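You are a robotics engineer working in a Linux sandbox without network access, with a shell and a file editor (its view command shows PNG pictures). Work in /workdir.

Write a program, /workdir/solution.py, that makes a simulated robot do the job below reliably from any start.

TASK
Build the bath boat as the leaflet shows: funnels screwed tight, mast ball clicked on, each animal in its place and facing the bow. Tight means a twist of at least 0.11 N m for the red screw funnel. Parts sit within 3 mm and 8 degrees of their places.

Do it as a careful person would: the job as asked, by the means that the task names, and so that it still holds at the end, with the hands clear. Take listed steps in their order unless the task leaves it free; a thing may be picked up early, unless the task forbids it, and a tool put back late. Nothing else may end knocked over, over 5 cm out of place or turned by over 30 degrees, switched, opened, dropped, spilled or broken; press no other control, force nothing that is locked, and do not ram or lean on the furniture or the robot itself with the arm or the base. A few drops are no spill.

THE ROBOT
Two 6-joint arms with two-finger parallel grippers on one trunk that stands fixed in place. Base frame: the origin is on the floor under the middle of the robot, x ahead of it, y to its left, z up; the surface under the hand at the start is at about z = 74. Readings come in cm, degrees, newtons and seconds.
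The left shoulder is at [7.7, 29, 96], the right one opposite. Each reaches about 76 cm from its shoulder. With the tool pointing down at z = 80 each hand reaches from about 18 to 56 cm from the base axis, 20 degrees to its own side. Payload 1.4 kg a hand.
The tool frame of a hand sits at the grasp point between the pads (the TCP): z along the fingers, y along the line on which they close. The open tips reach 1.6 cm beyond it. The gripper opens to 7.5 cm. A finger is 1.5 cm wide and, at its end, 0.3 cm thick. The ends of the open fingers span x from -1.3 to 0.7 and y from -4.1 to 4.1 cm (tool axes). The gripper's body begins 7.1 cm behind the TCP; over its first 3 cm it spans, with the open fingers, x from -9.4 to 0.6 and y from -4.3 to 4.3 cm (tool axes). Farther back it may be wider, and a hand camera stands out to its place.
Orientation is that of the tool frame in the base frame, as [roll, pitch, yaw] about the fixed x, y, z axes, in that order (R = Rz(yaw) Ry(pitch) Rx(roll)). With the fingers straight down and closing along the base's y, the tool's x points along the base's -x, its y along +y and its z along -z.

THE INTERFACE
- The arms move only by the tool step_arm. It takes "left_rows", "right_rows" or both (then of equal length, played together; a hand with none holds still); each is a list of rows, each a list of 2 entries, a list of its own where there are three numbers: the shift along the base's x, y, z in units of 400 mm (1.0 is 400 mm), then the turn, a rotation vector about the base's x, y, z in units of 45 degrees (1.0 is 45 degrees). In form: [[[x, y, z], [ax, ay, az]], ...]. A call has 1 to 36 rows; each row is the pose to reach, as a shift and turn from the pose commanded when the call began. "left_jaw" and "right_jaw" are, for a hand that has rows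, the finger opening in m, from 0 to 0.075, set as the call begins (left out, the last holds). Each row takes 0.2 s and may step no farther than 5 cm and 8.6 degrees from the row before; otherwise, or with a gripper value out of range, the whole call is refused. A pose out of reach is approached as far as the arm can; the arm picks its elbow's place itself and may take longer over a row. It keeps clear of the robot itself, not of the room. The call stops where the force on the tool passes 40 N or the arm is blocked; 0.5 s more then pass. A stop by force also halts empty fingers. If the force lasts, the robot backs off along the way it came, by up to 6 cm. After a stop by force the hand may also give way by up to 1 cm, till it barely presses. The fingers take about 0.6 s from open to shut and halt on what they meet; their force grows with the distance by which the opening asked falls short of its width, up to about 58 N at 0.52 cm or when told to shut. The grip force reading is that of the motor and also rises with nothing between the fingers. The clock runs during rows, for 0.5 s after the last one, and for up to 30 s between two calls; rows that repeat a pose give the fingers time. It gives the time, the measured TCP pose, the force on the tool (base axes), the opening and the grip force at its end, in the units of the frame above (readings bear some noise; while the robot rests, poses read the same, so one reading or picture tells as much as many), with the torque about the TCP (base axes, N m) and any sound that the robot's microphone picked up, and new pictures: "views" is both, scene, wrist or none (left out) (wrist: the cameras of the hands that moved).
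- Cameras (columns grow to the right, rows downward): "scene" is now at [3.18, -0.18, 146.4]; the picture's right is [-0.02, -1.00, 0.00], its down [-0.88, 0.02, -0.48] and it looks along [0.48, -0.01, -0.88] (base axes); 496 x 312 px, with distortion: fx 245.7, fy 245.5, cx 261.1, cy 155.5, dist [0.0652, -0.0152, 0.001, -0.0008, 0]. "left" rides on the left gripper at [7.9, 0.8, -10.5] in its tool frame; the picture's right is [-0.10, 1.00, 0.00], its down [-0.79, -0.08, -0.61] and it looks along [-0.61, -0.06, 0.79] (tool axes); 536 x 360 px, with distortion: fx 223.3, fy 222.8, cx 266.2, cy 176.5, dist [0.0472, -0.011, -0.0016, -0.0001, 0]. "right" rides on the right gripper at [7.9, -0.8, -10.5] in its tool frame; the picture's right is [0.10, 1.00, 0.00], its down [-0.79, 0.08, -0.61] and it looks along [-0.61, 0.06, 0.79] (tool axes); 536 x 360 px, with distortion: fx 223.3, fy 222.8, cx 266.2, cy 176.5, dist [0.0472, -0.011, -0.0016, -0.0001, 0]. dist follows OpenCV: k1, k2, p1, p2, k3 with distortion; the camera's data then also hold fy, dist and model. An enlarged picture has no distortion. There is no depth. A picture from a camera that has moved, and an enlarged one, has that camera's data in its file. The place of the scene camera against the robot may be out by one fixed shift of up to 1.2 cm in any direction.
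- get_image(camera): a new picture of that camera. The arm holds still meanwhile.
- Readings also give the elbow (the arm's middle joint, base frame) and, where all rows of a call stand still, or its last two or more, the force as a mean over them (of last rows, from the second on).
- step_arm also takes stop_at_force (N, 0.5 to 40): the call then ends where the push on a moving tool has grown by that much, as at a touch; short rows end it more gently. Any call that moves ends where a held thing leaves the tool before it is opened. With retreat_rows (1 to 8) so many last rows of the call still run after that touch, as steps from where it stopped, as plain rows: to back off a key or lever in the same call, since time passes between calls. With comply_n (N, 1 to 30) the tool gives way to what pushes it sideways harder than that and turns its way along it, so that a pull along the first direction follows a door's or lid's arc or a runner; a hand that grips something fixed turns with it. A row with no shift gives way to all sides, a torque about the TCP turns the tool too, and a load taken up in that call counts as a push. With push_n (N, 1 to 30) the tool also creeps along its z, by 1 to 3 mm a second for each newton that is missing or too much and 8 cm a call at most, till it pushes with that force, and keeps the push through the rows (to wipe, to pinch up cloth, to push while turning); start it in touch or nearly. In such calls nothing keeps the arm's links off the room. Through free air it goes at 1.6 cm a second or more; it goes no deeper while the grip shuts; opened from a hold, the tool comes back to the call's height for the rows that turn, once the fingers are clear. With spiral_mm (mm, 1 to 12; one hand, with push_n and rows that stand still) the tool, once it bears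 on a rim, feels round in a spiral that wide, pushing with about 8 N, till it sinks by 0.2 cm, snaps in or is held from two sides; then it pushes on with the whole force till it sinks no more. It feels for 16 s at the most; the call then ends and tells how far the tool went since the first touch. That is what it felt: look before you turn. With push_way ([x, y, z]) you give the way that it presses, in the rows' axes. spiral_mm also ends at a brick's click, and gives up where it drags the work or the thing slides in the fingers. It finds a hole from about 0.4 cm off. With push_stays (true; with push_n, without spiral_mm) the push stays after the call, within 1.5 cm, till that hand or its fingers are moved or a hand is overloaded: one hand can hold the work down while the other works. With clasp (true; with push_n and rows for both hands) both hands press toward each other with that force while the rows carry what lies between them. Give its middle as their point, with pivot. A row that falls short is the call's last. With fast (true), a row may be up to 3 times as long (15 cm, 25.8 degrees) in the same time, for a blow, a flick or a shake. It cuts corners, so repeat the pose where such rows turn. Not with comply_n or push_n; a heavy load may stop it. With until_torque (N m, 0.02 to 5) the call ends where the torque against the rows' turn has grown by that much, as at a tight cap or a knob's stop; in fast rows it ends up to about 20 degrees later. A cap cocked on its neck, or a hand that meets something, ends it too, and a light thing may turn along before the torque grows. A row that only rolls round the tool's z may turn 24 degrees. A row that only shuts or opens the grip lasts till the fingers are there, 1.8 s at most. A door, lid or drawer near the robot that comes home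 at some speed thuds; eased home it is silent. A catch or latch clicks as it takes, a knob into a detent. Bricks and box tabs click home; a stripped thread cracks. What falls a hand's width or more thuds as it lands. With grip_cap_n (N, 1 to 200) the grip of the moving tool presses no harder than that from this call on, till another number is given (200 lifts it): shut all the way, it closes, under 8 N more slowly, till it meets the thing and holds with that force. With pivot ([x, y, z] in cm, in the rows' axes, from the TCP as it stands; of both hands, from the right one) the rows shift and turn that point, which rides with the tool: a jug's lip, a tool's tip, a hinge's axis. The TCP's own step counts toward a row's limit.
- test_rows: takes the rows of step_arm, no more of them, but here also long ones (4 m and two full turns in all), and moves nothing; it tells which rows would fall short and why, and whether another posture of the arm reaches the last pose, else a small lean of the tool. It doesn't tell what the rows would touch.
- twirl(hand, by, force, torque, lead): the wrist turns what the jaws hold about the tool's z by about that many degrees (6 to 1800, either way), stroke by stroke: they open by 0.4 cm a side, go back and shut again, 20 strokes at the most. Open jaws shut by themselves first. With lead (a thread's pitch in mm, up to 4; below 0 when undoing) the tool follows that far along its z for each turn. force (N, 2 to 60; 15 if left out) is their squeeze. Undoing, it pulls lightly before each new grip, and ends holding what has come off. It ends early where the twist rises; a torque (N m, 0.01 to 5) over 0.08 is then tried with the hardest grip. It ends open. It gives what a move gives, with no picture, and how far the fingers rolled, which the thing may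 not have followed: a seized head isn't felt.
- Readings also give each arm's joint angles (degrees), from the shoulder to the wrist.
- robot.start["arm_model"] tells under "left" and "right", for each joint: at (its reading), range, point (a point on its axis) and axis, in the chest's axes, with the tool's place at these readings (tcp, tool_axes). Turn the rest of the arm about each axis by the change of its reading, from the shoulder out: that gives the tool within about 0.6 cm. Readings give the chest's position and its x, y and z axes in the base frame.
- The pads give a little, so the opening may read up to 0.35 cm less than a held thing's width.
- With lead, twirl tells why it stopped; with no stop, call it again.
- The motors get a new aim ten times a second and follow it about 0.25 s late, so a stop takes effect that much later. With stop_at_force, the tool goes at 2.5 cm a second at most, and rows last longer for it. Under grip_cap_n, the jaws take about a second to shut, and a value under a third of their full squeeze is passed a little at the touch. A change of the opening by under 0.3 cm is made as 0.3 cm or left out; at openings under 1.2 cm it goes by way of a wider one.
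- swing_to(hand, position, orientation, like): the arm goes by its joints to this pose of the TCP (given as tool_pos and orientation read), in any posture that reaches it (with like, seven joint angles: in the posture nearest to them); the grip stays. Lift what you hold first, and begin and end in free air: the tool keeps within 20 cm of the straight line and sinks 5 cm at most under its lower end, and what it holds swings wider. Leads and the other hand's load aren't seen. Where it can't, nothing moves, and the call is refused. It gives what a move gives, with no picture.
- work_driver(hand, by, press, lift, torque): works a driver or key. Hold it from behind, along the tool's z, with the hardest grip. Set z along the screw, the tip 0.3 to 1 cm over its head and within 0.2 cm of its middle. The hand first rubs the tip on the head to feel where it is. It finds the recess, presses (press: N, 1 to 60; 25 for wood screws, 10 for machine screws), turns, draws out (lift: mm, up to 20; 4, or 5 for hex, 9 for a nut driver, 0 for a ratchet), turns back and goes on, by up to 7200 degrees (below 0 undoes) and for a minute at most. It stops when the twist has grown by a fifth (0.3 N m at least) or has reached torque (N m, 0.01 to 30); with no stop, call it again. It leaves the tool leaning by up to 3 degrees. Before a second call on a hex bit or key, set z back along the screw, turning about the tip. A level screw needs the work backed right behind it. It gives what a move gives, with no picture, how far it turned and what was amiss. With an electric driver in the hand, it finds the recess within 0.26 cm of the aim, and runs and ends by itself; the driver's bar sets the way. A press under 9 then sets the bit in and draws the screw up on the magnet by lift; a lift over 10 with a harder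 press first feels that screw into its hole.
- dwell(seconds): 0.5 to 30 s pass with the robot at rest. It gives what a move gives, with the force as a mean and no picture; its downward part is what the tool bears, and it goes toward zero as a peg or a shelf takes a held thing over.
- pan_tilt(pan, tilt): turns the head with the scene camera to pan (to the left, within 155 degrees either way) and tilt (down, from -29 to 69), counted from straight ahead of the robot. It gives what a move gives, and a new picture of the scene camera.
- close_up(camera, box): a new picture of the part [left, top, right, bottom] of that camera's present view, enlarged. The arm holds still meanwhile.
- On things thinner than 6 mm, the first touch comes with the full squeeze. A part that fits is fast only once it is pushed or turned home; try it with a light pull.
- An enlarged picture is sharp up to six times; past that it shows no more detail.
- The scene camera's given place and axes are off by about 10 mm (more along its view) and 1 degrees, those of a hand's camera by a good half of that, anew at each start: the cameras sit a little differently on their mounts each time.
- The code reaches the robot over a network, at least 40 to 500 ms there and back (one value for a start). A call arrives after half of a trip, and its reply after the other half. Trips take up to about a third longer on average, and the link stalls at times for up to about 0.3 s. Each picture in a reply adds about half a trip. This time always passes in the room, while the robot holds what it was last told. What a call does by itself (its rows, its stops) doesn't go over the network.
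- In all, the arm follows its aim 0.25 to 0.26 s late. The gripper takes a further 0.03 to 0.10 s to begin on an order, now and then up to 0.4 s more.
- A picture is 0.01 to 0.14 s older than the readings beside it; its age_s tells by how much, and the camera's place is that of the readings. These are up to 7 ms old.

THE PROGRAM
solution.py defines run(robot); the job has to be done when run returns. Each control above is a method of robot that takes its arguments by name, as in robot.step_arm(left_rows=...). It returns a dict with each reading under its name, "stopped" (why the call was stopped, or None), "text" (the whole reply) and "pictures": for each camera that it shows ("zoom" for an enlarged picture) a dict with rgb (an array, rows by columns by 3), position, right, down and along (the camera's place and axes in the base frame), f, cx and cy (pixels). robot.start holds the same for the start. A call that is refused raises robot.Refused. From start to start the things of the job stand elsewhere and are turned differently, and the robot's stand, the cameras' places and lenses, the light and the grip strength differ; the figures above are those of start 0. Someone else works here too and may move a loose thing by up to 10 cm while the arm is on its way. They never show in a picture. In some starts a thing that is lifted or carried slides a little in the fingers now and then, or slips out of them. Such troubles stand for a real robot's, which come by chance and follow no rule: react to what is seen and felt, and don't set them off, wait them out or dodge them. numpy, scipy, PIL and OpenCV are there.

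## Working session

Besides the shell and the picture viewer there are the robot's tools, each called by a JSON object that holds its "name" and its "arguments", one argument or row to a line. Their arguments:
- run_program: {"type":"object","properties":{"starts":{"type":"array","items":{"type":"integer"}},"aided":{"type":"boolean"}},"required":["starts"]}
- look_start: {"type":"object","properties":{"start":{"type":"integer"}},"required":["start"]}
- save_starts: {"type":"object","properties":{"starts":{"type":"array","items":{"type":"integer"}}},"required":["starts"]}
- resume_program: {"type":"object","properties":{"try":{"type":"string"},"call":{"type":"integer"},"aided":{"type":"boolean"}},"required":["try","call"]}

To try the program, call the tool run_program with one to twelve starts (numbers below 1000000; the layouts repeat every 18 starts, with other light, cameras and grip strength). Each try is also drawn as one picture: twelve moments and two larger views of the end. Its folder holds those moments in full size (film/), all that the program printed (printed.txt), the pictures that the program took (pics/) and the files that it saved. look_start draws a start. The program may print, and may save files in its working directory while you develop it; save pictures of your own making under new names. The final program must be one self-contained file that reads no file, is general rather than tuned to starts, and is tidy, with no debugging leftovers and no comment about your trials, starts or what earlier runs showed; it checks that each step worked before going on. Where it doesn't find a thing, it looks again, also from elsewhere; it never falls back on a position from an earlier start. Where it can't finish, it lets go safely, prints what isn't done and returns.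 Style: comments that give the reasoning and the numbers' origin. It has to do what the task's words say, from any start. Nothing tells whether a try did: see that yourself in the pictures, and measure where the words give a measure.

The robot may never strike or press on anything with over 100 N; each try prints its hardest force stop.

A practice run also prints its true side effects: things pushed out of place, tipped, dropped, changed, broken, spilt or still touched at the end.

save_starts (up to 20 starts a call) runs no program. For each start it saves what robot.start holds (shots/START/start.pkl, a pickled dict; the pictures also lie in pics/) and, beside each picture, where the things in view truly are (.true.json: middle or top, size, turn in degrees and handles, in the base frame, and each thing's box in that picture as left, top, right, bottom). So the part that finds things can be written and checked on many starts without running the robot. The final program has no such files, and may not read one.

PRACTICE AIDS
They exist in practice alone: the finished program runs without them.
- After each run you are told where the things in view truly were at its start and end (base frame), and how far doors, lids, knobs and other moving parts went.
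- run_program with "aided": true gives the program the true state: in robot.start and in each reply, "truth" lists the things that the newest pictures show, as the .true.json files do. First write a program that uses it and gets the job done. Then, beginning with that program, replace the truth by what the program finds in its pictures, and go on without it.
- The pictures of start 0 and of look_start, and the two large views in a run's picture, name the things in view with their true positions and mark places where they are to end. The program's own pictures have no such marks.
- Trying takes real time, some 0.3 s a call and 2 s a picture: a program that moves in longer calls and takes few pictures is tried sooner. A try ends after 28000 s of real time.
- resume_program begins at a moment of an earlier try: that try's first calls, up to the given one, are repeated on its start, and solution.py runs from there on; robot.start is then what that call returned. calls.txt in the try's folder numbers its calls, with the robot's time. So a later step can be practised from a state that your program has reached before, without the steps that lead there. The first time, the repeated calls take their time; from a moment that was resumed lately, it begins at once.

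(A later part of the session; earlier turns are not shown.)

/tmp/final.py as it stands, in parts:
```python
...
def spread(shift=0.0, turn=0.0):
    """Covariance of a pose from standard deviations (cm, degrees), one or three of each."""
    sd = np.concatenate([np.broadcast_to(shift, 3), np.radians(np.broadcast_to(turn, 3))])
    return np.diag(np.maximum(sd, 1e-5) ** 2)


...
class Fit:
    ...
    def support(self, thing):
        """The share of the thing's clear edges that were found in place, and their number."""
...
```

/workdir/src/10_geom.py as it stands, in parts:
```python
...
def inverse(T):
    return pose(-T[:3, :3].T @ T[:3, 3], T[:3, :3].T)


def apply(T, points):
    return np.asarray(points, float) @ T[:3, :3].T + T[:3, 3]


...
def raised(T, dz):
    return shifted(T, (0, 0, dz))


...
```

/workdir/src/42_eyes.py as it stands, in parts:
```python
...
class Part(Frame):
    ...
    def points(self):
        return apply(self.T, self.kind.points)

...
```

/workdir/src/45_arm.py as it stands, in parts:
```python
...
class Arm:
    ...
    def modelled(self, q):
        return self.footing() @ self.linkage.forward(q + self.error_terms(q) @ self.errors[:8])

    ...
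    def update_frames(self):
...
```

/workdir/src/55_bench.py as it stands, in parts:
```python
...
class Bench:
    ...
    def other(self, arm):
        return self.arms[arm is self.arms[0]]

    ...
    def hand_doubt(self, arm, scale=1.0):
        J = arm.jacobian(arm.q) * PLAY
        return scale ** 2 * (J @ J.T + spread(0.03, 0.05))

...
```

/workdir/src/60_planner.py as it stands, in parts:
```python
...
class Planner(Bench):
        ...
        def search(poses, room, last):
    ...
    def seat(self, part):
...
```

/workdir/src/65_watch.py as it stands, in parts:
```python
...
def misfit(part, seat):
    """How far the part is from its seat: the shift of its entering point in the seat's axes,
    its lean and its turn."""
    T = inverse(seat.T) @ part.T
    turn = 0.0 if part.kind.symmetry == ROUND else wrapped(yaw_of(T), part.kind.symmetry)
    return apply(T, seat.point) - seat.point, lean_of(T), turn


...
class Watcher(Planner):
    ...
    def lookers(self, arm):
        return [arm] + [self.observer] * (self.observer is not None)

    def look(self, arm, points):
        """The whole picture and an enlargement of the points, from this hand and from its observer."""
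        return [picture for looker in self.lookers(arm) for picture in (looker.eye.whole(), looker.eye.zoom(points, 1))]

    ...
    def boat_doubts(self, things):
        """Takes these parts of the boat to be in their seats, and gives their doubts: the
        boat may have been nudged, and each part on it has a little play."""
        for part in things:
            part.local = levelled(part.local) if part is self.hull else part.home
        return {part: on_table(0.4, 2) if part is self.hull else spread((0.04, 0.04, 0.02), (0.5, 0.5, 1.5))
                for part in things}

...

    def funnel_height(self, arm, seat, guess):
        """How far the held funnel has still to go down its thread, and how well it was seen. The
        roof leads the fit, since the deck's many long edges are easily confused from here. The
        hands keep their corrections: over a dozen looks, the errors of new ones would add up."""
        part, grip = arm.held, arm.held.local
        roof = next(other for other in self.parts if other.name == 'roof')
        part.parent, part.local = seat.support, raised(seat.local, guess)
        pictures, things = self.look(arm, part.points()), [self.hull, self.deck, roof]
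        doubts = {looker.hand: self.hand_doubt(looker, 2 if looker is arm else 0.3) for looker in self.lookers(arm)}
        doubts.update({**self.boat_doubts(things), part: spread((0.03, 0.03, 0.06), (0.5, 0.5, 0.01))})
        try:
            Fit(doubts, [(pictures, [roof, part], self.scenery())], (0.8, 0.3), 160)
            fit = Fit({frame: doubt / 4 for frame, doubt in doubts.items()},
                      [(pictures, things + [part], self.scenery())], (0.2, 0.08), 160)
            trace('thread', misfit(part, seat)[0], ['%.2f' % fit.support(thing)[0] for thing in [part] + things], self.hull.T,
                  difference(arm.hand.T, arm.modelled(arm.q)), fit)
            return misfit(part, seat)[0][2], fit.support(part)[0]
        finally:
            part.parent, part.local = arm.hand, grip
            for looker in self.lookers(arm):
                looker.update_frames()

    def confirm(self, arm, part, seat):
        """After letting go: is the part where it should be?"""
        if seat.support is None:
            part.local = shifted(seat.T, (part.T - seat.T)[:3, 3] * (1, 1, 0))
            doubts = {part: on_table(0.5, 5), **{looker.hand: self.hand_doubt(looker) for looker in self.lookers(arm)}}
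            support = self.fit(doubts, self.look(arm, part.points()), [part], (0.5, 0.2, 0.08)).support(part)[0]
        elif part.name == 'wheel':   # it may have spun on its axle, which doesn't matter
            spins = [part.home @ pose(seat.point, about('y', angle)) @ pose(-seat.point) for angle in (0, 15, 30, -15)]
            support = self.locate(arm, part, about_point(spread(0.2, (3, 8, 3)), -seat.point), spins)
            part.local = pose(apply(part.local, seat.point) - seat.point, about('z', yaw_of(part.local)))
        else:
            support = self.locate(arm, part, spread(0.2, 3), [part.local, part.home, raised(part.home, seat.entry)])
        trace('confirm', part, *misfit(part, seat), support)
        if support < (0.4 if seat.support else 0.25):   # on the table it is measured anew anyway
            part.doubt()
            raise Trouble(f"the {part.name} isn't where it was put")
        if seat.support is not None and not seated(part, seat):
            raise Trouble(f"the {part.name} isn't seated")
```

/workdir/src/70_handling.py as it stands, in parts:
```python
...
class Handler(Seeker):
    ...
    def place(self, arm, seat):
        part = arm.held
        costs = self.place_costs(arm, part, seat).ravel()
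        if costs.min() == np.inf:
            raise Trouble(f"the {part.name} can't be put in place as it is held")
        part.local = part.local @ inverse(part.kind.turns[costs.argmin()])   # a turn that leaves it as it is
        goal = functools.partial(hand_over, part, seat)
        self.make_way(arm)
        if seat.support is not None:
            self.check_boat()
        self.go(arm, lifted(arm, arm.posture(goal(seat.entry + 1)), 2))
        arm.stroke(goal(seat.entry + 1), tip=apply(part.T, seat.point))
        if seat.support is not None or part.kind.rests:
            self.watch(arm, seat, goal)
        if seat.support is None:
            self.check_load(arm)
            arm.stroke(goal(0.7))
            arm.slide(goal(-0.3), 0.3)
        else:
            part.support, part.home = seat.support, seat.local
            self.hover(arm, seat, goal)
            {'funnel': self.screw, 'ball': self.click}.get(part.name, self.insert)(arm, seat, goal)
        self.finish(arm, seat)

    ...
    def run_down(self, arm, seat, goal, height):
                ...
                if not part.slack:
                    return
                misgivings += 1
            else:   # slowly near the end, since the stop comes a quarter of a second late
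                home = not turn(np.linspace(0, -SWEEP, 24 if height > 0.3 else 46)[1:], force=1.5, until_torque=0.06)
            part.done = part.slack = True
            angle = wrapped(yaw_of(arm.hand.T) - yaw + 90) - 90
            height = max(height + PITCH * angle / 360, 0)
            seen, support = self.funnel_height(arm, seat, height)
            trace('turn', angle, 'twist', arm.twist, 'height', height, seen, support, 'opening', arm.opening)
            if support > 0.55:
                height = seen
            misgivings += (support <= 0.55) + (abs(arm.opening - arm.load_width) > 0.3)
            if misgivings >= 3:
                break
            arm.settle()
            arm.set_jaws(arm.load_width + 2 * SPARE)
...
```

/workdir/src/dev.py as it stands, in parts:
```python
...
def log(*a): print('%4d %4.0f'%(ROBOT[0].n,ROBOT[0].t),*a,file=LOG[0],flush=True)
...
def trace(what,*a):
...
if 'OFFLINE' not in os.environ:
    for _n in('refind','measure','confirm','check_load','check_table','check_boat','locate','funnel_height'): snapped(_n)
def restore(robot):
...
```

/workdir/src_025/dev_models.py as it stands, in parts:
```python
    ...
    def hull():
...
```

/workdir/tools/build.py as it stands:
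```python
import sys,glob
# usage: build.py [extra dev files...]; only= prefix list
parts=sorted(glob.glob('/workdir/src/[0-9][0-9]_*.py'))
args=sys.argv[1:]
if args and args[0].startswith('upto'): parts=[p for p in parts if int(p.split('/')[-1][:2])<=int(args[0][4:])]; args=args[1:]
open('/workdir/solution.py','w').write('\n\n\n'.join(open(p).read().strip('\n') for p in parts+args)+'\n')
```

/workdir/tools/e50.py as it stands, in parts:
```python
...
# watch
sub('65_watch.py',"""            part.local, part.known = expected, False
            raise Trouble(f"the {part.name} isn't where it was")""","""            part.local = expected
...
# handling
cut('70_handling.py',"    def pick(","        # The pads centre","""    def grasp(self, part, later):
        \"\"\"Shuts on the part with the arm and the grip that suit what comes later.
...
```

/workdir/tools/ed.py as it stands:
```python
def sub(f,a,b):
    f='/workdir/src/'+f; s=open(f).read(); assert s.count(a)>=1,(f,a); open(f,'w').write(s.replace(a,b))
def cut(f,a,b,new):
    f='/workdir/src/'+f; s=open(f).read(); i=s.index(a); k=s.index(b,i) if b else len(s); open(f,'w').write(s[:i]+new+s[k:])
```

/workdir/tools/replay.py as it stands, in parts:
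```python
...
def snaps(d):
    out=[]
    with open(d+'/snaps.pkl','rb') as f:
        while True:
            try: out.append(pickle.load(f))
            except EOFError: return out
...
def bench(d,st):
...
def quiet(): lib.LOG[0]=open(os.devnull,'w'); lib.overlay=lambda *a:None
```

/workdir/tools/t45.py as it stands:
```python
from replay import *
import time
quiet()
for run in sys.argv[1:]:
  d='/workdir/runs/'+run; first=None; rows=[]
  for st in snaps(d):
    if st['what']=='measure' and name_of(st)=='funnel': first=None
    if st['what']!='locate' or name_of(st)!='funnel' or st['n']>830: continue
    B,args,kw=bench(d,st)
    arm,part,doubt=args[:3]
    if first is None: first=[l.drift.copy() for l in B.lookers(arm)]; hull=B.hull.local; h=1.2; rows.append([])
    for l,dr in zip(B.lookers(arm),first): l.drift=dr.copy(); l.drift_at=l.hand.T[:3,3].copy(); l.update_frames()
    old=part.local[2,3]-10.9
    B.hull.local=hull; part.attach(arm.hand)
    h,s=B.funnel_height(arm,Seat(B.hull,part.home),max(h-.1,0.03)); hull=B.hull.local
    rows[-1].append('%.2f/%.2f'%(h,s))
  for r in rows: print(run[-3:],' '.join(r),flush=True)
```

```bash
cd /workdir/tools && python - <<'E'
from ed import *
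cut('65_watch.py','    def funnel_height(','    def confirm(','''    def funnel_height(self, arm, seat, guess, drifts):
        """How far the held funnel has still to go down its thread, and how well it was seen. The
        roof leads the fit, since the deck's many long edges are easily confused from here. Each
        look starts from the same drifts of the hands, or the errors of a dozen would add up."""
        part, grip = arm.held, arm.held.local
        roof = next(other for other in self.parts if other.name == 'roof')
        for looker, looker.drift in drifts.items():
            looker.update_frames()
        part.parent, part.local = seat.support, raised(seat.local, guess)
        pictures, things = self.look(arm, part.points()), [self.hull, self.deck, roof]
        doubts = {**{looker.hand: self.hand_doubt(looker, 2) for looker in drifts}, **self.boat_doubts(things),
                  part: spread((0.03, 0.03, 0.06), (0.5, 0.5, 0.01))}
        try:
            self.fit(doubts, pictures, [roof, part], (0.8, 0.3))
            fit = self.fit({frame: doubt / 4 for frame, doubt in doubts.items()}, pictures, things + [part], (0.2, 0.08))
            trace('thread', misfit(part, seat)[0], ['%.2f' % fit.support(thing)[0] for thing in [part] + things], self.hull.T,
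                  *[looker.drift[:3] for looker in drifts], fit)
            return misfit(part, seat)[0][2], fit.support(part)[0]
        finally:
            part.parent, part.local = arm.hand, grip

''')
sub('65_watch.py','''        for looker, looker.drift in drifts.items():
            looker.update_frames()
''','''        for looker, drift in drifts.items():
            looker.drift = drift
            looker.update_frames()
''')
sub('70_handling.py','self.funnel_height(arm, seat, height)','self.funnel_height(arm, seat, height, drifts)')
sub('70_handling.py','''        part = arm.held

        def turn(''','''        part, drifts = arm.held, {looker: looker.drift for looker in self.lookers(arm)}

        def turn(''')
sub('dev.py',",'funnel_height')",")")
E
sed -i 's/max(h-.1,0.03))/max(h-.1,0.03),dict(zip(B.lookers(arm),first)))/' t45.py
(python t45.py 035_start187 035_start63 > /tmp/a.txt & python t45.py 035_start66 035_start67 > /tmp/b.txt; wait); cat /tmp/a.txt /tmp/b.txt; cd ..; sed -n '/===== 3 ballast/,/===== 4 deck/p' runs/036_start67/log.txt | grep -v " load \|attempt\|CHECKP" | sed "s/ \+/ /g; s/'//g" | cut -c1-170
```

```text
187 1.13/0.82 1.04/0.84 0.94/0.87 0.84/0.83 0.74/0.86 0.65/0.80 0.57/0.84 0.47/0.80 0.37/0.81 0.27/0.78 0.17/0.82 0.08/0.78 0.06/0.92
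187 1.15/0.94 1.06/0.94 0.95/0.93 0.85/0.90 0.75/0.89 0.63/0.86 0.53/0.85 0.43/0.80 0.34/0.80 0.24/0.76 -0.09/0.18 0.13/0.10 0.14/0.07
t63 1.14/0.79 1.05/0.75 0.93/0.75 0.84/0.74 0.73/0.75 0.63/0.75 0.53/0.71 0.43/0.69 0.34/0.66 0.23/0.66 0.11/0.67 0.02/0.70 0.02/0.80
t63 1.16/0.89 1.07/0.93 0.97/0.91 0.87/0.89 0.77/0.92 0.67/0.93 0.57/0.91 0.47/0.91 0.37/0.90 0.27/0.89 0.16/0.89 0.06/0.90 0.06/0.91
t66 1.13/0.78 1.04/0.74 0.95/0.76 0.86/0.77 0.77/0.77 0.66/0.78 0.57/0.75 0.47/0.79 0.37/0.75 0.27/0.74 0.17/0.73 0.07/0.75 0.05/0.89
t66 1.14/0.85 1.05/0.83 0.95/0.84 0.85/0.83 0.75/0.86 0.64/0.79 0.55/0.87 0.43/0.71 0.31/0.71 0.21/0.67 0.12/0.67 0.01/0.68 0.02/0.65
t67 1.09/0.83 1.01/0.86 0.90/0.84 0.81/0.83 0.71/0.80 0.61/0.80 0.51/0.81 0.42/0.81 0.32/0.80 0.22/0.78 0.12/0.81 0.02/0.82 0.01/0.86
t67 1.11/0.78 0.99/0.84 0.89/0.76 0.79/0.81 0.72/0.78 0.63/0.86 0.52/0.78 0.42/0.84 0.29/0.77 0.18/0.77 0.08/0.79 0.02/0.81 0.00/0.89
 215 293 ===== 3 ballast
 220 300 refind ballast 0.98 [-0.19 -0.02 -0. ] [ 0. -0. -0.4] 0.00
 223 306 come down ballast [-0.05 0.09 -0.14]
 224 308 grip ballast left 2.04 tilt 12.00 miss [-0.05 -0.05 -0.15] width 2.20 2.17 [-10. 44. 85. 61. -4. 14.]
 230 319 observer right inf None
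 232 319 measure ballast [0.26 0.07 1.29] 1.59 -0.03 [0.75, 0.96] drift [ 0.06 -0.05 -0.1 ]
 235 322 measure ballast [0.1 0.04 1.44] 0.29 0.17 [0.76, 0.95] drift [ 0.07 -0.05 -0.14]
 236 324 try ballast 0 [0.11 0.05 0.7 ] 0.47 0.09 entry 0.80 aside [0. 0.] [0. 0.]
 238 324 measure ballast [0.13 0. 0.76] 1.01 0.09 [0.76, 0.95] drift [ 0.07 -0.07 -0.08]
 239 327 try ballast 1 [-0.14 -0.12 0.24] 0.51 0.41 entry 0.80 aside [-0.04 -0. ] [-0. 0.]
 241 327 measure ballast [ 0.17 -0.07 -0.24] 5.34 1.51 [0.82, 0.90] drift [ 0.09 -0.09 -0.12]
 241 327 down ballast [ 0.17 -0.07 -0.24] 5.34 1.51
 245 331 locate ballast [ 1.5 -0.1 -0.01] y0.7 l5.3 0.81 hull 0.86 [34.34 -2.74 74. ] y-90.0 l0.0
 245 331 confirm ballast [-0. -0.1 -0.46] 5.29 0.74 0.81
 245 331 TROUBLE the ballast isnt seated
 253 346 locate ballast [ 1.48 -0.07 -0.01] y0.6 l6.3 0.82 hull 0.83 [34.27 -2.79 74. ] y-90.0 l0.0
 253 346 refind ballast 0.82 [-0.01 0.03 0. ] [ 0.4 -0.8 -0.1] 6.25
 256 352 come down ballast [-0.1 0.13 0.07]
 257 354 grip ballast left 6.37 tilt 7.10 miss [-0.14 0.1 0.06] width 2.20 2.17 [-56. 62. 47. 73. -7. 31.]
 263 361 observer right inf None
 265 361 measure ballast [ 0.09 -0.11 1.25] 2.53 -0.75 [0.89, 0.86] drift [-0. -0.04 -0.15]
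 268 364 measure ballast [ 0.22 -0.07 1.46] 1.24 -0.85 [0.84, 0.94] drift [ 0.03 -0.09 -0.11]
 271 367 measure ballast [ 0.14 -0.16 1.84] 0.43 -0.95 [0.77, 0.93] drift [ 0.02 -0.1 -0.09]
 274 370 measure ballast [ 0.05 -0.07 1.44] 0.53 -0.08 [0.80, 0.94] drift [ 0.01 -0.05 -0.08]
 275 372 try ballast 0 [0.34 0.11 0.73] 0.50 -0.08 entry 0.80 aside [0. 0.] [0. 0.]
 277 372 measure ballast [0.17 0.1 0.77] 0.21 -0.09 [0.82, 0.94] drift [-0. 0. -0.05]
 278 375 try ballast 1 [-0.15 0.1 0.02] 0.06 0.03 entry 0.80 aside [-0.05 -0.03] [-0. 0.]
 280 375 measure ballast [ 0.37 0.02 -0.54] 7.42 -0.30 [0.80, 0.84] drift [ 0.03 -0.03 -0.09]
 280 375 down ballast [ 0.37 0.02 -0.54] 7.42 -0.30
 284 379 locate ballast [1.68 0.01 0.07] y-1.4 l11.6 0.73 hull 0.93 [34.4 -2.46 74. ] y-89.2 l0.0
 284 379 confirm ballast [ 0.18 0.01 -0.38] 11.56 -1.41 0.73
 284 379 TROUBLE the ballast isnt seated
 292 394 locate ballast [ 1.53 -0.08 0.02] y-1.7 l11.4 0.75 hull 0.89 [34.37 -2.52 74. ] y-89.3 l0.0
 292 394 refind ballast 0.75 [-0.16 -0.09 -0.06] [-2.1 -0.8 0.1] 11.41
 298 408 see boat [0.57 0.79]
 298 408 locate ballast [1.54 0.16 0.27] y-0.6 l1.0 0.93 hull 0.93 [34.31 -2.42 74. ] y-89.2 l0.0
 298 408 refind ballast 0.93 [0.01 0.24 0.25] [ 3.2 -10.7 0.8] 1.03
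 303 417 locate ballast [1.41 0.05 0.5 ] y-0.0 l1.9 0.98 hull 0.85 [34.32 -2.43 74. ] y-89.3 l0.0
 303 417 refind ballast 0.98 [-0.13 -0.11 0.23] [-0.9 0.4 0.6] 1.88
 306 423 come down ballast [ 0.02 -0.05 0.12]
 307 424 grip ballast right 4.91 tilt 8.13 miss [0.03 0.05 0.12] width 5.00 5.74 [42. 36. 91. 39. 3. 44.]
 308 427 STOPPED stopped in row 5 (right hand): the held thing left the tool; the commanded pose is now the measured one
 308 427 TROUBLE the right arm stopped short (stopped in row 5 (right hand): the held thing left the tool; the commanded pose is now the measured one)
 314 437 survey [] MISSING [ballast]
 325 437 survey [] ballast 0.45 MISSING []
 327 437 TROUBLE the ballast is out of reach
 329 437 survey [] MISSING [ballast]
 340 437 survey [] ballast 0.41 MISSING []
 342 437 TROUBLE the ballast is out of reach
 344 437 survey [] MISSING [ballast]
 355 437 survey [] ballast 0.42 MISSING []
 357 437 TROUBLE the ballast is out of reach
 359 437 survey [] MISSING [ballast]
 370 437 survey [] ballast 0.20 MISSING [ballast]
 371 437 lost ballast [75.39 9.64 74. ] y94.4 l0.0 [array([20., -7., 74.]), array([20. , -3.5, 74. ]), array([20., 0., 74.]), array([20. , 3.5, 74. ]), array([ 19.75, -29
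 374 459 inspect ballast [74.75 8.5 74. ] 0.28 [75.69 9.64 75.6 ] y-91.9 l174.0
 374 459 observer right -6.86 [23. 76. 17. 23. 3. 6.]
 380 469 inspect2 ballast 0.36 [75.25 9.82 75.95] y-86.1 l178.6
 384 482 inspect ballast [34.63 -3.9 74.45] 0.72 [34.25 -3.9 74.45] y-89.8 l0.0
 384 482 observer right -4.99 [ 65. -28. 118. 76. 30. 82.]
 390 491 inspect2 ballast 0.80 [34.44 -3.91 74.52] y-89.6 l0.9
 392 491 ===== 4 deck
```

```bash
cd /workdir/tools && cat > t47.py <<'E'
from replay import *
import re
quiet()
for d in sorted(glob.glob('/workdir/runs/036_*')+glob.glob('/workdir/runs/035_*')):
  L=[l for l in open(d+'/log.txt')]
  tries={int(l.split()[0]):l for l in L if ' try ' in l}
  meas={int(l.split()[0]):np.array(re.search(r'\[([^\]]*)\]',l)[1].split(),float) for l in L if ' measure ' in l}
  series=[]
  for st in snaps(d):
    if st['what']!='measure' or st['n'] not in tries: continue
    k=int(re.search(r' (\d+) \[',tries[st['n']])[1])
    if k==0: series.append([])
    series[-1].append(st)
  for s in series:
    if len(s)<7: continue
    rows=[]
    for st in s:
        B,(arm,seat),kw=bench(d,st); part=arm.held
        if not rows: S0=seat.T; g0=part.local
        f=lambda H,g: (apply(inverse(S0)@H@g,seat.point)-seat.point)[:2]
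        m=meas.get(min(n for n in meas if n>st['n']))
        rows.append(np.concatenate([f(arm.modelled(arm.target),g0),f(arm.modelled(arm.q),g0),m[:2],(inverse(S0)@seat.T)[:2,3],f(arm.modelled(arm.q),part.local)-f(arm.modelled(arm.q),g0)]))
    R=np.array(rows)*10
    c,r,m,h,g=R[:,:2],R[:,2:4],R[:,4:6],R[:,6:8],R[:,8:]
    print(d[-12:],part.name,len(s),arm.side,np.degrees(arm.q).round(),'obs' if B.observer else '-')
    for a,ax in enumerate('xy'):
        print('   ',ax,'sd cmd %.1f read-cmd %.1f meas-read %.1f meas-cmd %.1f meas %.1f hull %.1f grip %.1f'%tuple(v[:,a].std() for v in (c,r-c,m-r,m-c,m,h,g)),'| cmd',(c[:,a]-c[0,a]).round(1)[:9],'meas',m[:,a].round(1)[:9])
E
python t47.py
```

```text
/035_start50 funnel 12 left [-19.  18.  95.  61.  18. -84.] -
    x sd cmd 11.1 read-cmd 0.8 meas-read 11.7 meas-cmd 11.2 meas 0.1 hull 9.7 grip 1.0 | cmd [  0.   -0.9  -3.1  -5.1  -7.2  -9.5 -12.6 -17.  -19.4] meas [1.  0.9 1.1 1.  1.  1.  1.2 1.  1.2]
    y sd cmd 3.8 read-cmd 0.9 meas-read 3.6 meas-cmd 3.7 meas 0.1 hull 2.1 grip 0.3 | cmd [0.  0.3 1.3 1.1 2.1 3.  3.9 5.4 8.5] meas [-0.4 -0.5 -0.5 -0.3 -0.6 -0.5 -0.3 -0.3 -0.2]
/035_start58 ballast 7 left [-47.  57.  54.  67.   2. -50.] obs
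    x sd cmd 0.4 read-cmd 1.0 meas-read 0.2 meas-cmd 1.1 meas 1.0 hull 0.1 grip 0.0 | cmd [ 0.  -0.4 -0.2  0.1 -0.5  0.6  0.7] meas [ 1.7  0.2 -0.9  0.5 -0.6 -1.5  0.7]
    y sd cmd 0.6 read-cmd 1.0 meas-read 0.3 meas-cmd 1.1 meas 1.4 hull 0.2 grip 0.0 | cmd [ 0.   0.1 -0.1  1.4 -0.   0.6  1.2] meas [-0.2  0.4 -2.3  2.2 -2.1 -0.8  0.2]
/035_start62 ballast 12 left [-54.  63.  46.  81.  -5.  37.] -
    x sd cmd 1.6 read-cmd 1.7 meas-read 1.1 meas-cmd 2.3 meas 2.8 hull 1.2 grip 0.1 | cmd [ 0.   0.3 -0.5  2.1 -1.4 -1.3 -2.  -1.9  2.9] meas [-0.1  1.5 -2.6  3.9  0.9 -1.1 -1.4 -3.9  2.5]
    y sd cmd 0.8 read-cmd 1.0 meas-read 0.5 meas-cmd 1.1 meas 1.1 hull 0.6 grip 0.0 | cmd [ 0.   0.1 -1.  -1.  -1.3 -0.9 -0.3  0.6  1.4] meas [-0.4  1.  -0.7  0.6 -0.8 -1.3 -2.1 -1.7  1.2]
/035_start62 deck 12 left [-54.  32.  68.  81.   2.  36.] obs
    x sd cmd 1.5 read-cmd 0.5 meas-read 0.9 meas-cmd 1.0 meas 1.0 hull 0.6 grip 0.1 | cmd [0.  1.4 0.9 1.  1.9 4.4 3.6 3.8 4.5] meas [-2.7  0.3 -0.9 -1.4 -1.1  1.4 -0.3 -0.6  0.2]
    y sd cmd 1.3 read-cmd 0.9 meas-read 1.1 meas-cmd 1.8 meas 1.4 hull 1.3 grip 0.2 | cmd [ 0.  -1.1 -2.6 -2.8 -2.4 -2.  -1.  -1.9  0.4] meas [ 1.7  3.1  1.4 -0.6  0.4  0.1 -0.3 -2.7  0.6]
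/035_start64 ballast 7 left [-46.  56.  56.  69.   2. -48.] obs
    x sd cmd 0.5 read-cmd 1.0 meas-read 0.1 meas-cmd 1.0 meas 1.2 hull 0.5 grip 0.0 | cmd [ 0.  -0.6 -0.2  0.4  0.1  1.  -0.3] meas [ 1.8 -1.1 -1.3 -0.6  0.4  1.9 -0.5]
    y sd cmd 1.2 read-cmd 1.9 meas-read 0.1 meas-cmd 2.0 meas 2.3 hull 0.5 grip 0.0 | cmd [0.  0.5 1.6 2.9 3.4 2.4 2.6] meas [-0.5 -3.9 -3.6 -2.2  1.6  2.2  0.6]
/035_start66 ballast 7 left [-46.  53.  60.  62.  -6. -46.] obs
    x sd cmd 0.3 read-cmd 0.8 meas-read 0.2 meas-cmd 0.7 meas 0.9 hull 0.2 grip 0.0 | cmd [ 0.   0.  -0.1 -0.6 -0.9 -0.2 -0.5] meas [ 0.1  1.2  1.5 -0.1 -0.9 -0.5 -0.7]
    y sd cmd 0.6 read-cmd 0.8 meas-read 0.1 meas-cmd 0.9 meas 1.2 hull 0.3 grip 0.0 | cmd [0.  0.7 0.8 0.9 0.2 0.9 2.1] meas [-2.6 -0.1 -0.4  0.8 -2.  -1.5  0.6]
036_start187 ballast 12 left [-46.  58.  52.  74.   1. -49.] obs
    x sd cmd 0.6 read-cmd 1.0 meas-read 0.1 meas-cmd 1.1 meas 1.4 hull 0.5 grip 0.0 | cmd [ 0.  -0.6  0.2 -0.  -1.1 -0.2 -1.6 -1.2 -0.3] meas [ 1.6 -1.4  1.4  1.4 -0.7  3.1 -1.  -0.5  0.7]
    y sd cmd 0.9 read-cmd 2.0 meas-read 0.4 meas-cmd 2.1 meas 2.4 hull 0.3 grip 0.0 | cmd [ 0.   0.7  2.1  1.5  1.6  1.1  0.9 -0.3  1.1] meas [-1.7 -3.4  1.8 -0.9  0.8  3.8 -0.  -2.8  2.2]
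/036_start50 funnel 11 left [-29.  28.  75.  72.  -2. -76.] obs
    x sd cmd 3.2 read-cmd 1.1 meas-read 3.1 meas-cmd 3.1 meas 0.2 hull 2.2 grip 0.4 | cmd [ 0.  -1.2 -2.9 -3.  -4.6 -4.2 -4.5 -5.2 -6.1] meas [1.  0.9 0.7 0.9 0.8 0.7 0.9 1.3 0.9]
    y sd cmd 1.5 read-cmd 0.7 meas-read 1.1 meas-cmd 1.4 meas 0.2 hull 1.1 grip 0.1 | cmd [ 0.  -0.6 -2.4 -3.1 -2.7 -3.2 -2.7 -4.  -3.2] meas [ 0.5  0.7  0.4 -0.1  0.5  0.5  0.4  0.2  0.4]
/036_start64 ballast 12 left [-46.  57.  53.  71.   2. -48.] obs
    x sd cmd 0.6 read-cmd 1.3 meas-read 0.2 meas-cmd 1.3 meas 1.4 hull 0.4 grip 0.0 | cmd [ 0.  -0.8 -0.1 -0.  -1.4 -0.3 -1.1 -0.9  0.4] meas [ 0.6 -1.4  1.1  1.9 -0.5  0.9 -0.3 -1.8 -1.6]
    y sd cmd 0.9 read-cmd 1.7 meas-read 0.2 meas-cmd 1.8 meas 2.4 hull 0.3 grip 0.1 | cmd [ 0.   1.5  2.6  2.2  1.6  1.8  1.6 -0.1  2.5] meas [-2.6 -4.6  1.1  1.2 -1.4  3.   1.2 -4.   0.4]
/036_start66 funnel 11 left [-34.  31.  72.  78.   3. -80.] obs
    x sd cmd 4.7 read-cmd 0.5 meas-read 4.2 meas-cmd 4.0 meas 1.4 hull 4.3 grip 0.3 | cmd [  0.   -0.8  -2.3  -3.   -5.8  -5.   -7.2  -9.5 -10.8] meas [ 1.1  1.1  1.1  1.6 -0.7  1.   0.8  0.9  1.2]
    y sd cmd 0.9 read-cmd 0.6 meas-read 0.8 meas-cmd 1.1 meas 0.9 hull 0.9 grip 0.1 | cmd [ 0.   0.7  0.1  0.7  0.   0.   0.9 -1.4 -0.6] meas [-0.5  0.  -0.5 -0.3 -1.  -0.3  2.4 -0.3 -0.2]
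```

```bash
cd /workdir && wc -l src/*.py && cat tools/final.py && cat tools/go.sh && ls runs | tail -30
```

```text
   125 src/10_geom.py
   113 src/20_mesh.py
   183 src/25_shapes.py
    89 src/30_linkage.py
   165 src/35_parts.py
   360 src/40_vision.py
   248 src/42_eyes.py
   224 src/45_arm.py
   132 src/50_room.py
   220 src/55_bench.py
   233 src/60_planner.py
   268 src/65_watch.py
   106 src/67_search.py
   363 src/70_handling.py
   231 src/80_job.py
     8 src/90_run.py
    38 src/base0.py
   116 src/dev.py
   118 src/dev_models.py
    21 src/kin0.py
    20 src/x_body.py
    64 src/x_cal.py
    21 src/x_cam.py
    68 src/x_far.py
    35 src/x_job.py
    22 src/x_meet.py
    39 src/x_pos.py
     2 src/x_setup.py
    16 src/x_str.py
    15 src/x_tiles.py
  3663 total
# final.py : build /workdir/solution.py without the development hooks
import ast,glob,sys
src='\n\n\n'.join(open(p).read().strip('\n') for p in sorted(glob.glob('/workdir/src/[0-9][0-9]_*.py')))+'\n'
lines=src.split('\n'); drop=set()
for node in ast.walk(ast.parse(src)):
    if isinstance(node,ast.Expr) and isinstance(node.value,ast.Call) and getattr(node.value.func,'id','')=='trace':
        drop|=set(range(node.lineno-1,node.end_lineno))
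out='\n'.join(l for k,l in enumerate(lines) if k not in drop)
ast.parse(out); assert 'trace' not in out
open(sys.argv[1] if len(sys.argv)>1 else '/workdir/solution.py','w').write(out)
print(len(out),'bytes',out.count('\n'),'lines; long:',sum(len(l)>120 for l in out.split('\n')))
#!/bin/bash
# go.sh 'json' : write dev.json and build the dev program
cd /workdir; echo "$1" > dev.json; python tools/build.py ${2:-src/x_job.py} src/dev.py; python -m pyflakes solution.py 2>/dev/null | grep -v "imported but unused\|redefinition" | head; python -c "import ast;ast.parse(open('solution.py').read())"
033_start61
033_start7
033_start79
033_start97
034_start133
034_start151
034_start25
034_start61
034_start7
034_start79
035_start115
035_start169
035_start187
035_start50
035_start58
035_start62
035_start63
035_start64
035_start65
035_start66
035_start67
035_start97
036_start187
036_start50
036_start58
036_start62
036_start64
036_start65
036_start66
036_start67
```

```bash
cd /workdir && cat src/80_job.py
```

```text
# --------------------------------------------------------------------------
# The job
# --------------------------------------------------------------------------

# The leaflet's steps.
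ORDER = ['hull', 'wheel', 'ballast', 'deck', 'cabin', 'roof', 'funnel', 'funnel', 'mast', 'buoy', 'buoy',
         'pennant', 'ball', 'giraffe body', 'lion body', 'fox body', 'giraffe head', 'lion head', 'fox head']
PATIENCE = 8   # troubles in one step


class Builder(Handler):
    def to_do(self):
        names = ORDER.copy()
        for part in self.parts:
            if part.done and not part.slack:
                names.remove(part.name)
        return names

    def build(self):
        """Takes the steps in their order, and repeats each till it has worked."""
        self.set_up()
        troubles, shaken, finished = collections.Counter(), not all(part.known for part in self.parts), False
        while not finished:
            left = len(self.to_do())
            try:
                if shaken:
                    self.recover()
                shaken = False
                trace('=====', len(ORDER) + 1 - len(self.to_do()), (self.to_do() + ['end'])[0])
                if self.hull.done and troubles[left] < 4:
                    self.bring_boat_back()
                if self.to_do():
                    self.take_step(self.to_do()[0])
                else:
                    finished = self.check_work()
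            except SETBACKS as trouble:
                trace('TROUBLE', trouble)
                troubles[left] += 1
                if troubles[left] > PATIENCE:
                    raise Failure(trouble)
                shaken = True

    def take_step(self, name):
        if name == 'hull':
            self.bring_hull()
        else:
            for arm in self.arms:
                if arm.held is not None and arm.held.name != name:
                    self.put_down(arm, self.seat(self.deck) if arm.held is self.deck else None)
            self.install(name)
        for arm in self.arms:
            arm.shunned.clear()

    def bring_hull(self):
        """The deck lies where the boat is best built. The right hand holds it aside, in a grip
        with which it can be put down elsewhere, while the left one brings the hull there."""
        hull, deck, right = self.hull, self.deck, self.arms[1]
        sites = self.building_sites()
        if not len(sites):
            raise Trouble('there is no room to build the boat')
        self.site = sites[0]
        if right.held is None:
            first, start = {right: self.pick_costs(right, deck, deck.T).min(0)}, hull.local
            hull.local = self.site
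            later = self.later_costs(deck, self.stopover(deck, self.seat(deck), first)[1] or self.seat(deck), [right])
            hull.local = start
            self.pick(deck, later)
        edge = min(apply(T, hull.kind.points)[:, 1].min() for T in (hull.T, self.site))
        aside = lifted(right, right.target, TABLE + 17 - right.hand.T[2, 3])
        while apply(right.modelled(aside) @ deck.local, deck.kind.points)[:, 1].max() > edge - 6:
            aside[0] -= 0.03
        self.go(right, aside)
        self.move(hull, Seat(None, self.site))
        hull.done = True

    def bring_boat_back(self):
        """If someone has pushed it to the table's edge, or to where it is hard to reach."""
        plan = awkwardness(self.hull.T) > awkwardness(self.site) + 0.7 and self.tow_plan()
        if plan:
            self.tow(*plan)
            self.recover()

    def install(self, name):
        for part in self.parts:
            if part.slack:
                return self.screw_further(part)
        if len(self.free_arms()) == 2:
            self.check_table()
        parts = [part for part in self.parts if part.name == name and not part.done and part.known]
        if not parts:
            raise Trouble(f"the {name} isn't to be seen")
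        part = min(parts, key=lambda part: (part.parent is None, part.T[0, 3]))
        seat = self.seat(part)
        if self.holder(part) is None and seated(part, seat) and name != 'funnel':   # it has dropped into place
            part.attach(seat.support)
            part.support, part.home = seat.support, seat.local
        else:
            self.move(part, seat)
        part.done = True

    def move(self, part, seat):
        """From wherever the part stands to the seat, by way of a stopover if no one grip suits both."""
        for _ in range(5):
            arm = self.holder(part)
            if arm is None:
                self.get_at(part)
                later = self.later_costs(part, seat, self.free_arms())
                cost = self.best_grip(part, later)[0]
                detour, stop = self.stopover(part, seat) if cost > 8 else (np.inf, None)
                arm = self.pick(part, self.later_costs(part, stop, later) if detour + 5 < cost else later)
            cost = self.place_costs(arm, part, seat).min() + 6 * arm.fumbles ** 2
            detour, stop = self.stopover(part, seat) if cost > 9 else (np.inf, None)
            if cost == detour == np.inf:
                if part is not self.deck:   # where that was taken, the hull stands now
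                    self.put_back(arm)
                raise Trouble(f"the {part.name} can't be put anywhere as it is held")
            if cost < detour + 5:
                return self.place(arm, seat)
            trace('stopover', part, stop.T, cost, detour)
            self.place(arm, stop)
        raise Trouble(f'no grip brings the {part.name} to its place')

    def get_at(self, part):
        """Sees to it that there is a grip on the part."""
        arms = self.free_arms()
        if self.make_room(part, lambda: self.best_grip(part, dict.fromkeys(arms, 0))[0]):
            return
        if part.name == 'buoy' and self.make_room(part, lambda: min(self.hook_costs(arm, part).min() for arm in arms)):
            return self.draw_near(part)
        part.doubt()
        raise Trouble(f'the {part.name} is out of reach')

    def make_room(self, part, cost):
        """Puts neighbours of the part elsewhere till the cost is finite. Gives whether it is."""

        def cost_without(others):
            for other in others:
                other.known = False
            result = cost()
            for other in others:
                other.known = True
            return result

        near = [other for other in self.parts if other.known and other.parent is None and not other.done
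                and other is not part and length((other.T - part.T)[:3, 3]) < 16]
        while cost() == np.inf:
            if cost_without(near) == np.inf:
                return False
            other = min(near, key=lambda other: (cost_without([other]), length((other.T - part.T)[:3, 3])))
            near.remove(other)
            stop = self.stopover(other, None)[1]
            trace('make room', other, stop and stop.T)
            if stop is not None:
                self.put_down(self.pick(other, self.later_costs(other, stop, self.free_arms())))
        return True

    def put_down(self, arm, seat=None):
        """Wherever there is room, so that it can be taken again for the seat."""
        self.make_way(arm)
        self.check_load(arm)
        stop = self.stopover(arm.held, seat)[1]
        if stop is not None:
            self.place(arm, stop)

    def check_work(self):
        """The pennant and the heads are loose, and a hand may have brushed them since they were
        put on. Gives whether all are as they should be; if so, the hands are clear."""
        for part in [part for part in self.parts if part.name == 'pennant' or part.name.endswith('head')]:
            seat = self.seat(part)
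            arm = self.look_from_above(apply(part.T, (0, 0, part.kind.height)), self.arms)
            if arm is None:
                continue
            self.post_observer(arm, part, apply(part.T, part.kind.middle), [arm.q])
            guesses = [part.local] + [seat.local @ upright(0, 0, 0, yaw) for yaw in (15, -15, 35, -35, 60, -60)]
            support = self.locate(arm, part, spread(0.2, 4), guesses)
            trace('check', part, *misfit(part, seat), support)
            if part.name == 'pennant':
                if support > 0.4 and abs(misfit(part, seat)[2]) > 4.5:
                    self.trim(part)
                    raise Trouble("the pennant doesn't point aft")
            elif support < 0.4 or not seated(part, seat):
                part.done = False
                if support < 0.4:
                    part.doubt()
                raise Trouble(f"the {part.name} isn't in its place")
        for arm in self.arms:
            self.park(arm)
        return True

    def put_back(self, arm):
        """Whatever the fingers still hold goes back to where it was taken, to be looked for anew."""
        part = arm.held
        if arm.opening > 0.6 * arm.load_width:
            self.go(arm, lifted(arm, arm.taken_at, 3))
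            arm.slide(arm.modelled(arm.taken_at))
        part.attach(None)
        part.known, arm.held, arm.bias = False, None, arm.free_bias
        arm.set_jaws(arm.load_width + 2 * SPARE)
        arm.slide(arm.modelled(lifted(arm, arm.target, 3)))

    def recover(self):
        """Back off, see what the hands still hold, and look for whatever is lost."""
        for arm in self.arms:
            part = arm.held
            if part is not None and part.done:
                self.let_go(arm, Seat(part.support, part.home))
            elif arm.cornered:
                arm.back_off()
            if arm.held is not None and (arm.opening < 0.6 * arm.load_width or not part.known):
                self.put_back(arm)
        lost = self.boat_moved or not all(part.known for part in self.parts)
        for arm in sorted(self.arms, key=lambda arm: (arm.held is not None, -arm.hand.T[2, 3])):
            if self.room(arm, self.columns(arm, other_arm=False)) < 1.5:
                arm.slide(arm.modelled(lifted(arm, arm.target, 3)))
            if lost or arm.held is None:
                self.park(arm)
        if lost:
            self.search()

    def give_up(self):
        """Puts down what the hands hold, and takes them out of the way."""
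        for arm in self.arms:
            with contextlib.suppress(*SETBACKS):
                if arm.held is not None and arm.held.done:
                    self.let_go(arm, Seat(arm.held.support, arm.held.home))
                elif arm.held is not None and arm.held.known:
                    self.put_down(arm)
            with contextlib.suppress(*SETBACKS):
                if arm.held is not None:
                    self.put_back(arm)
                self.park(arm)
```

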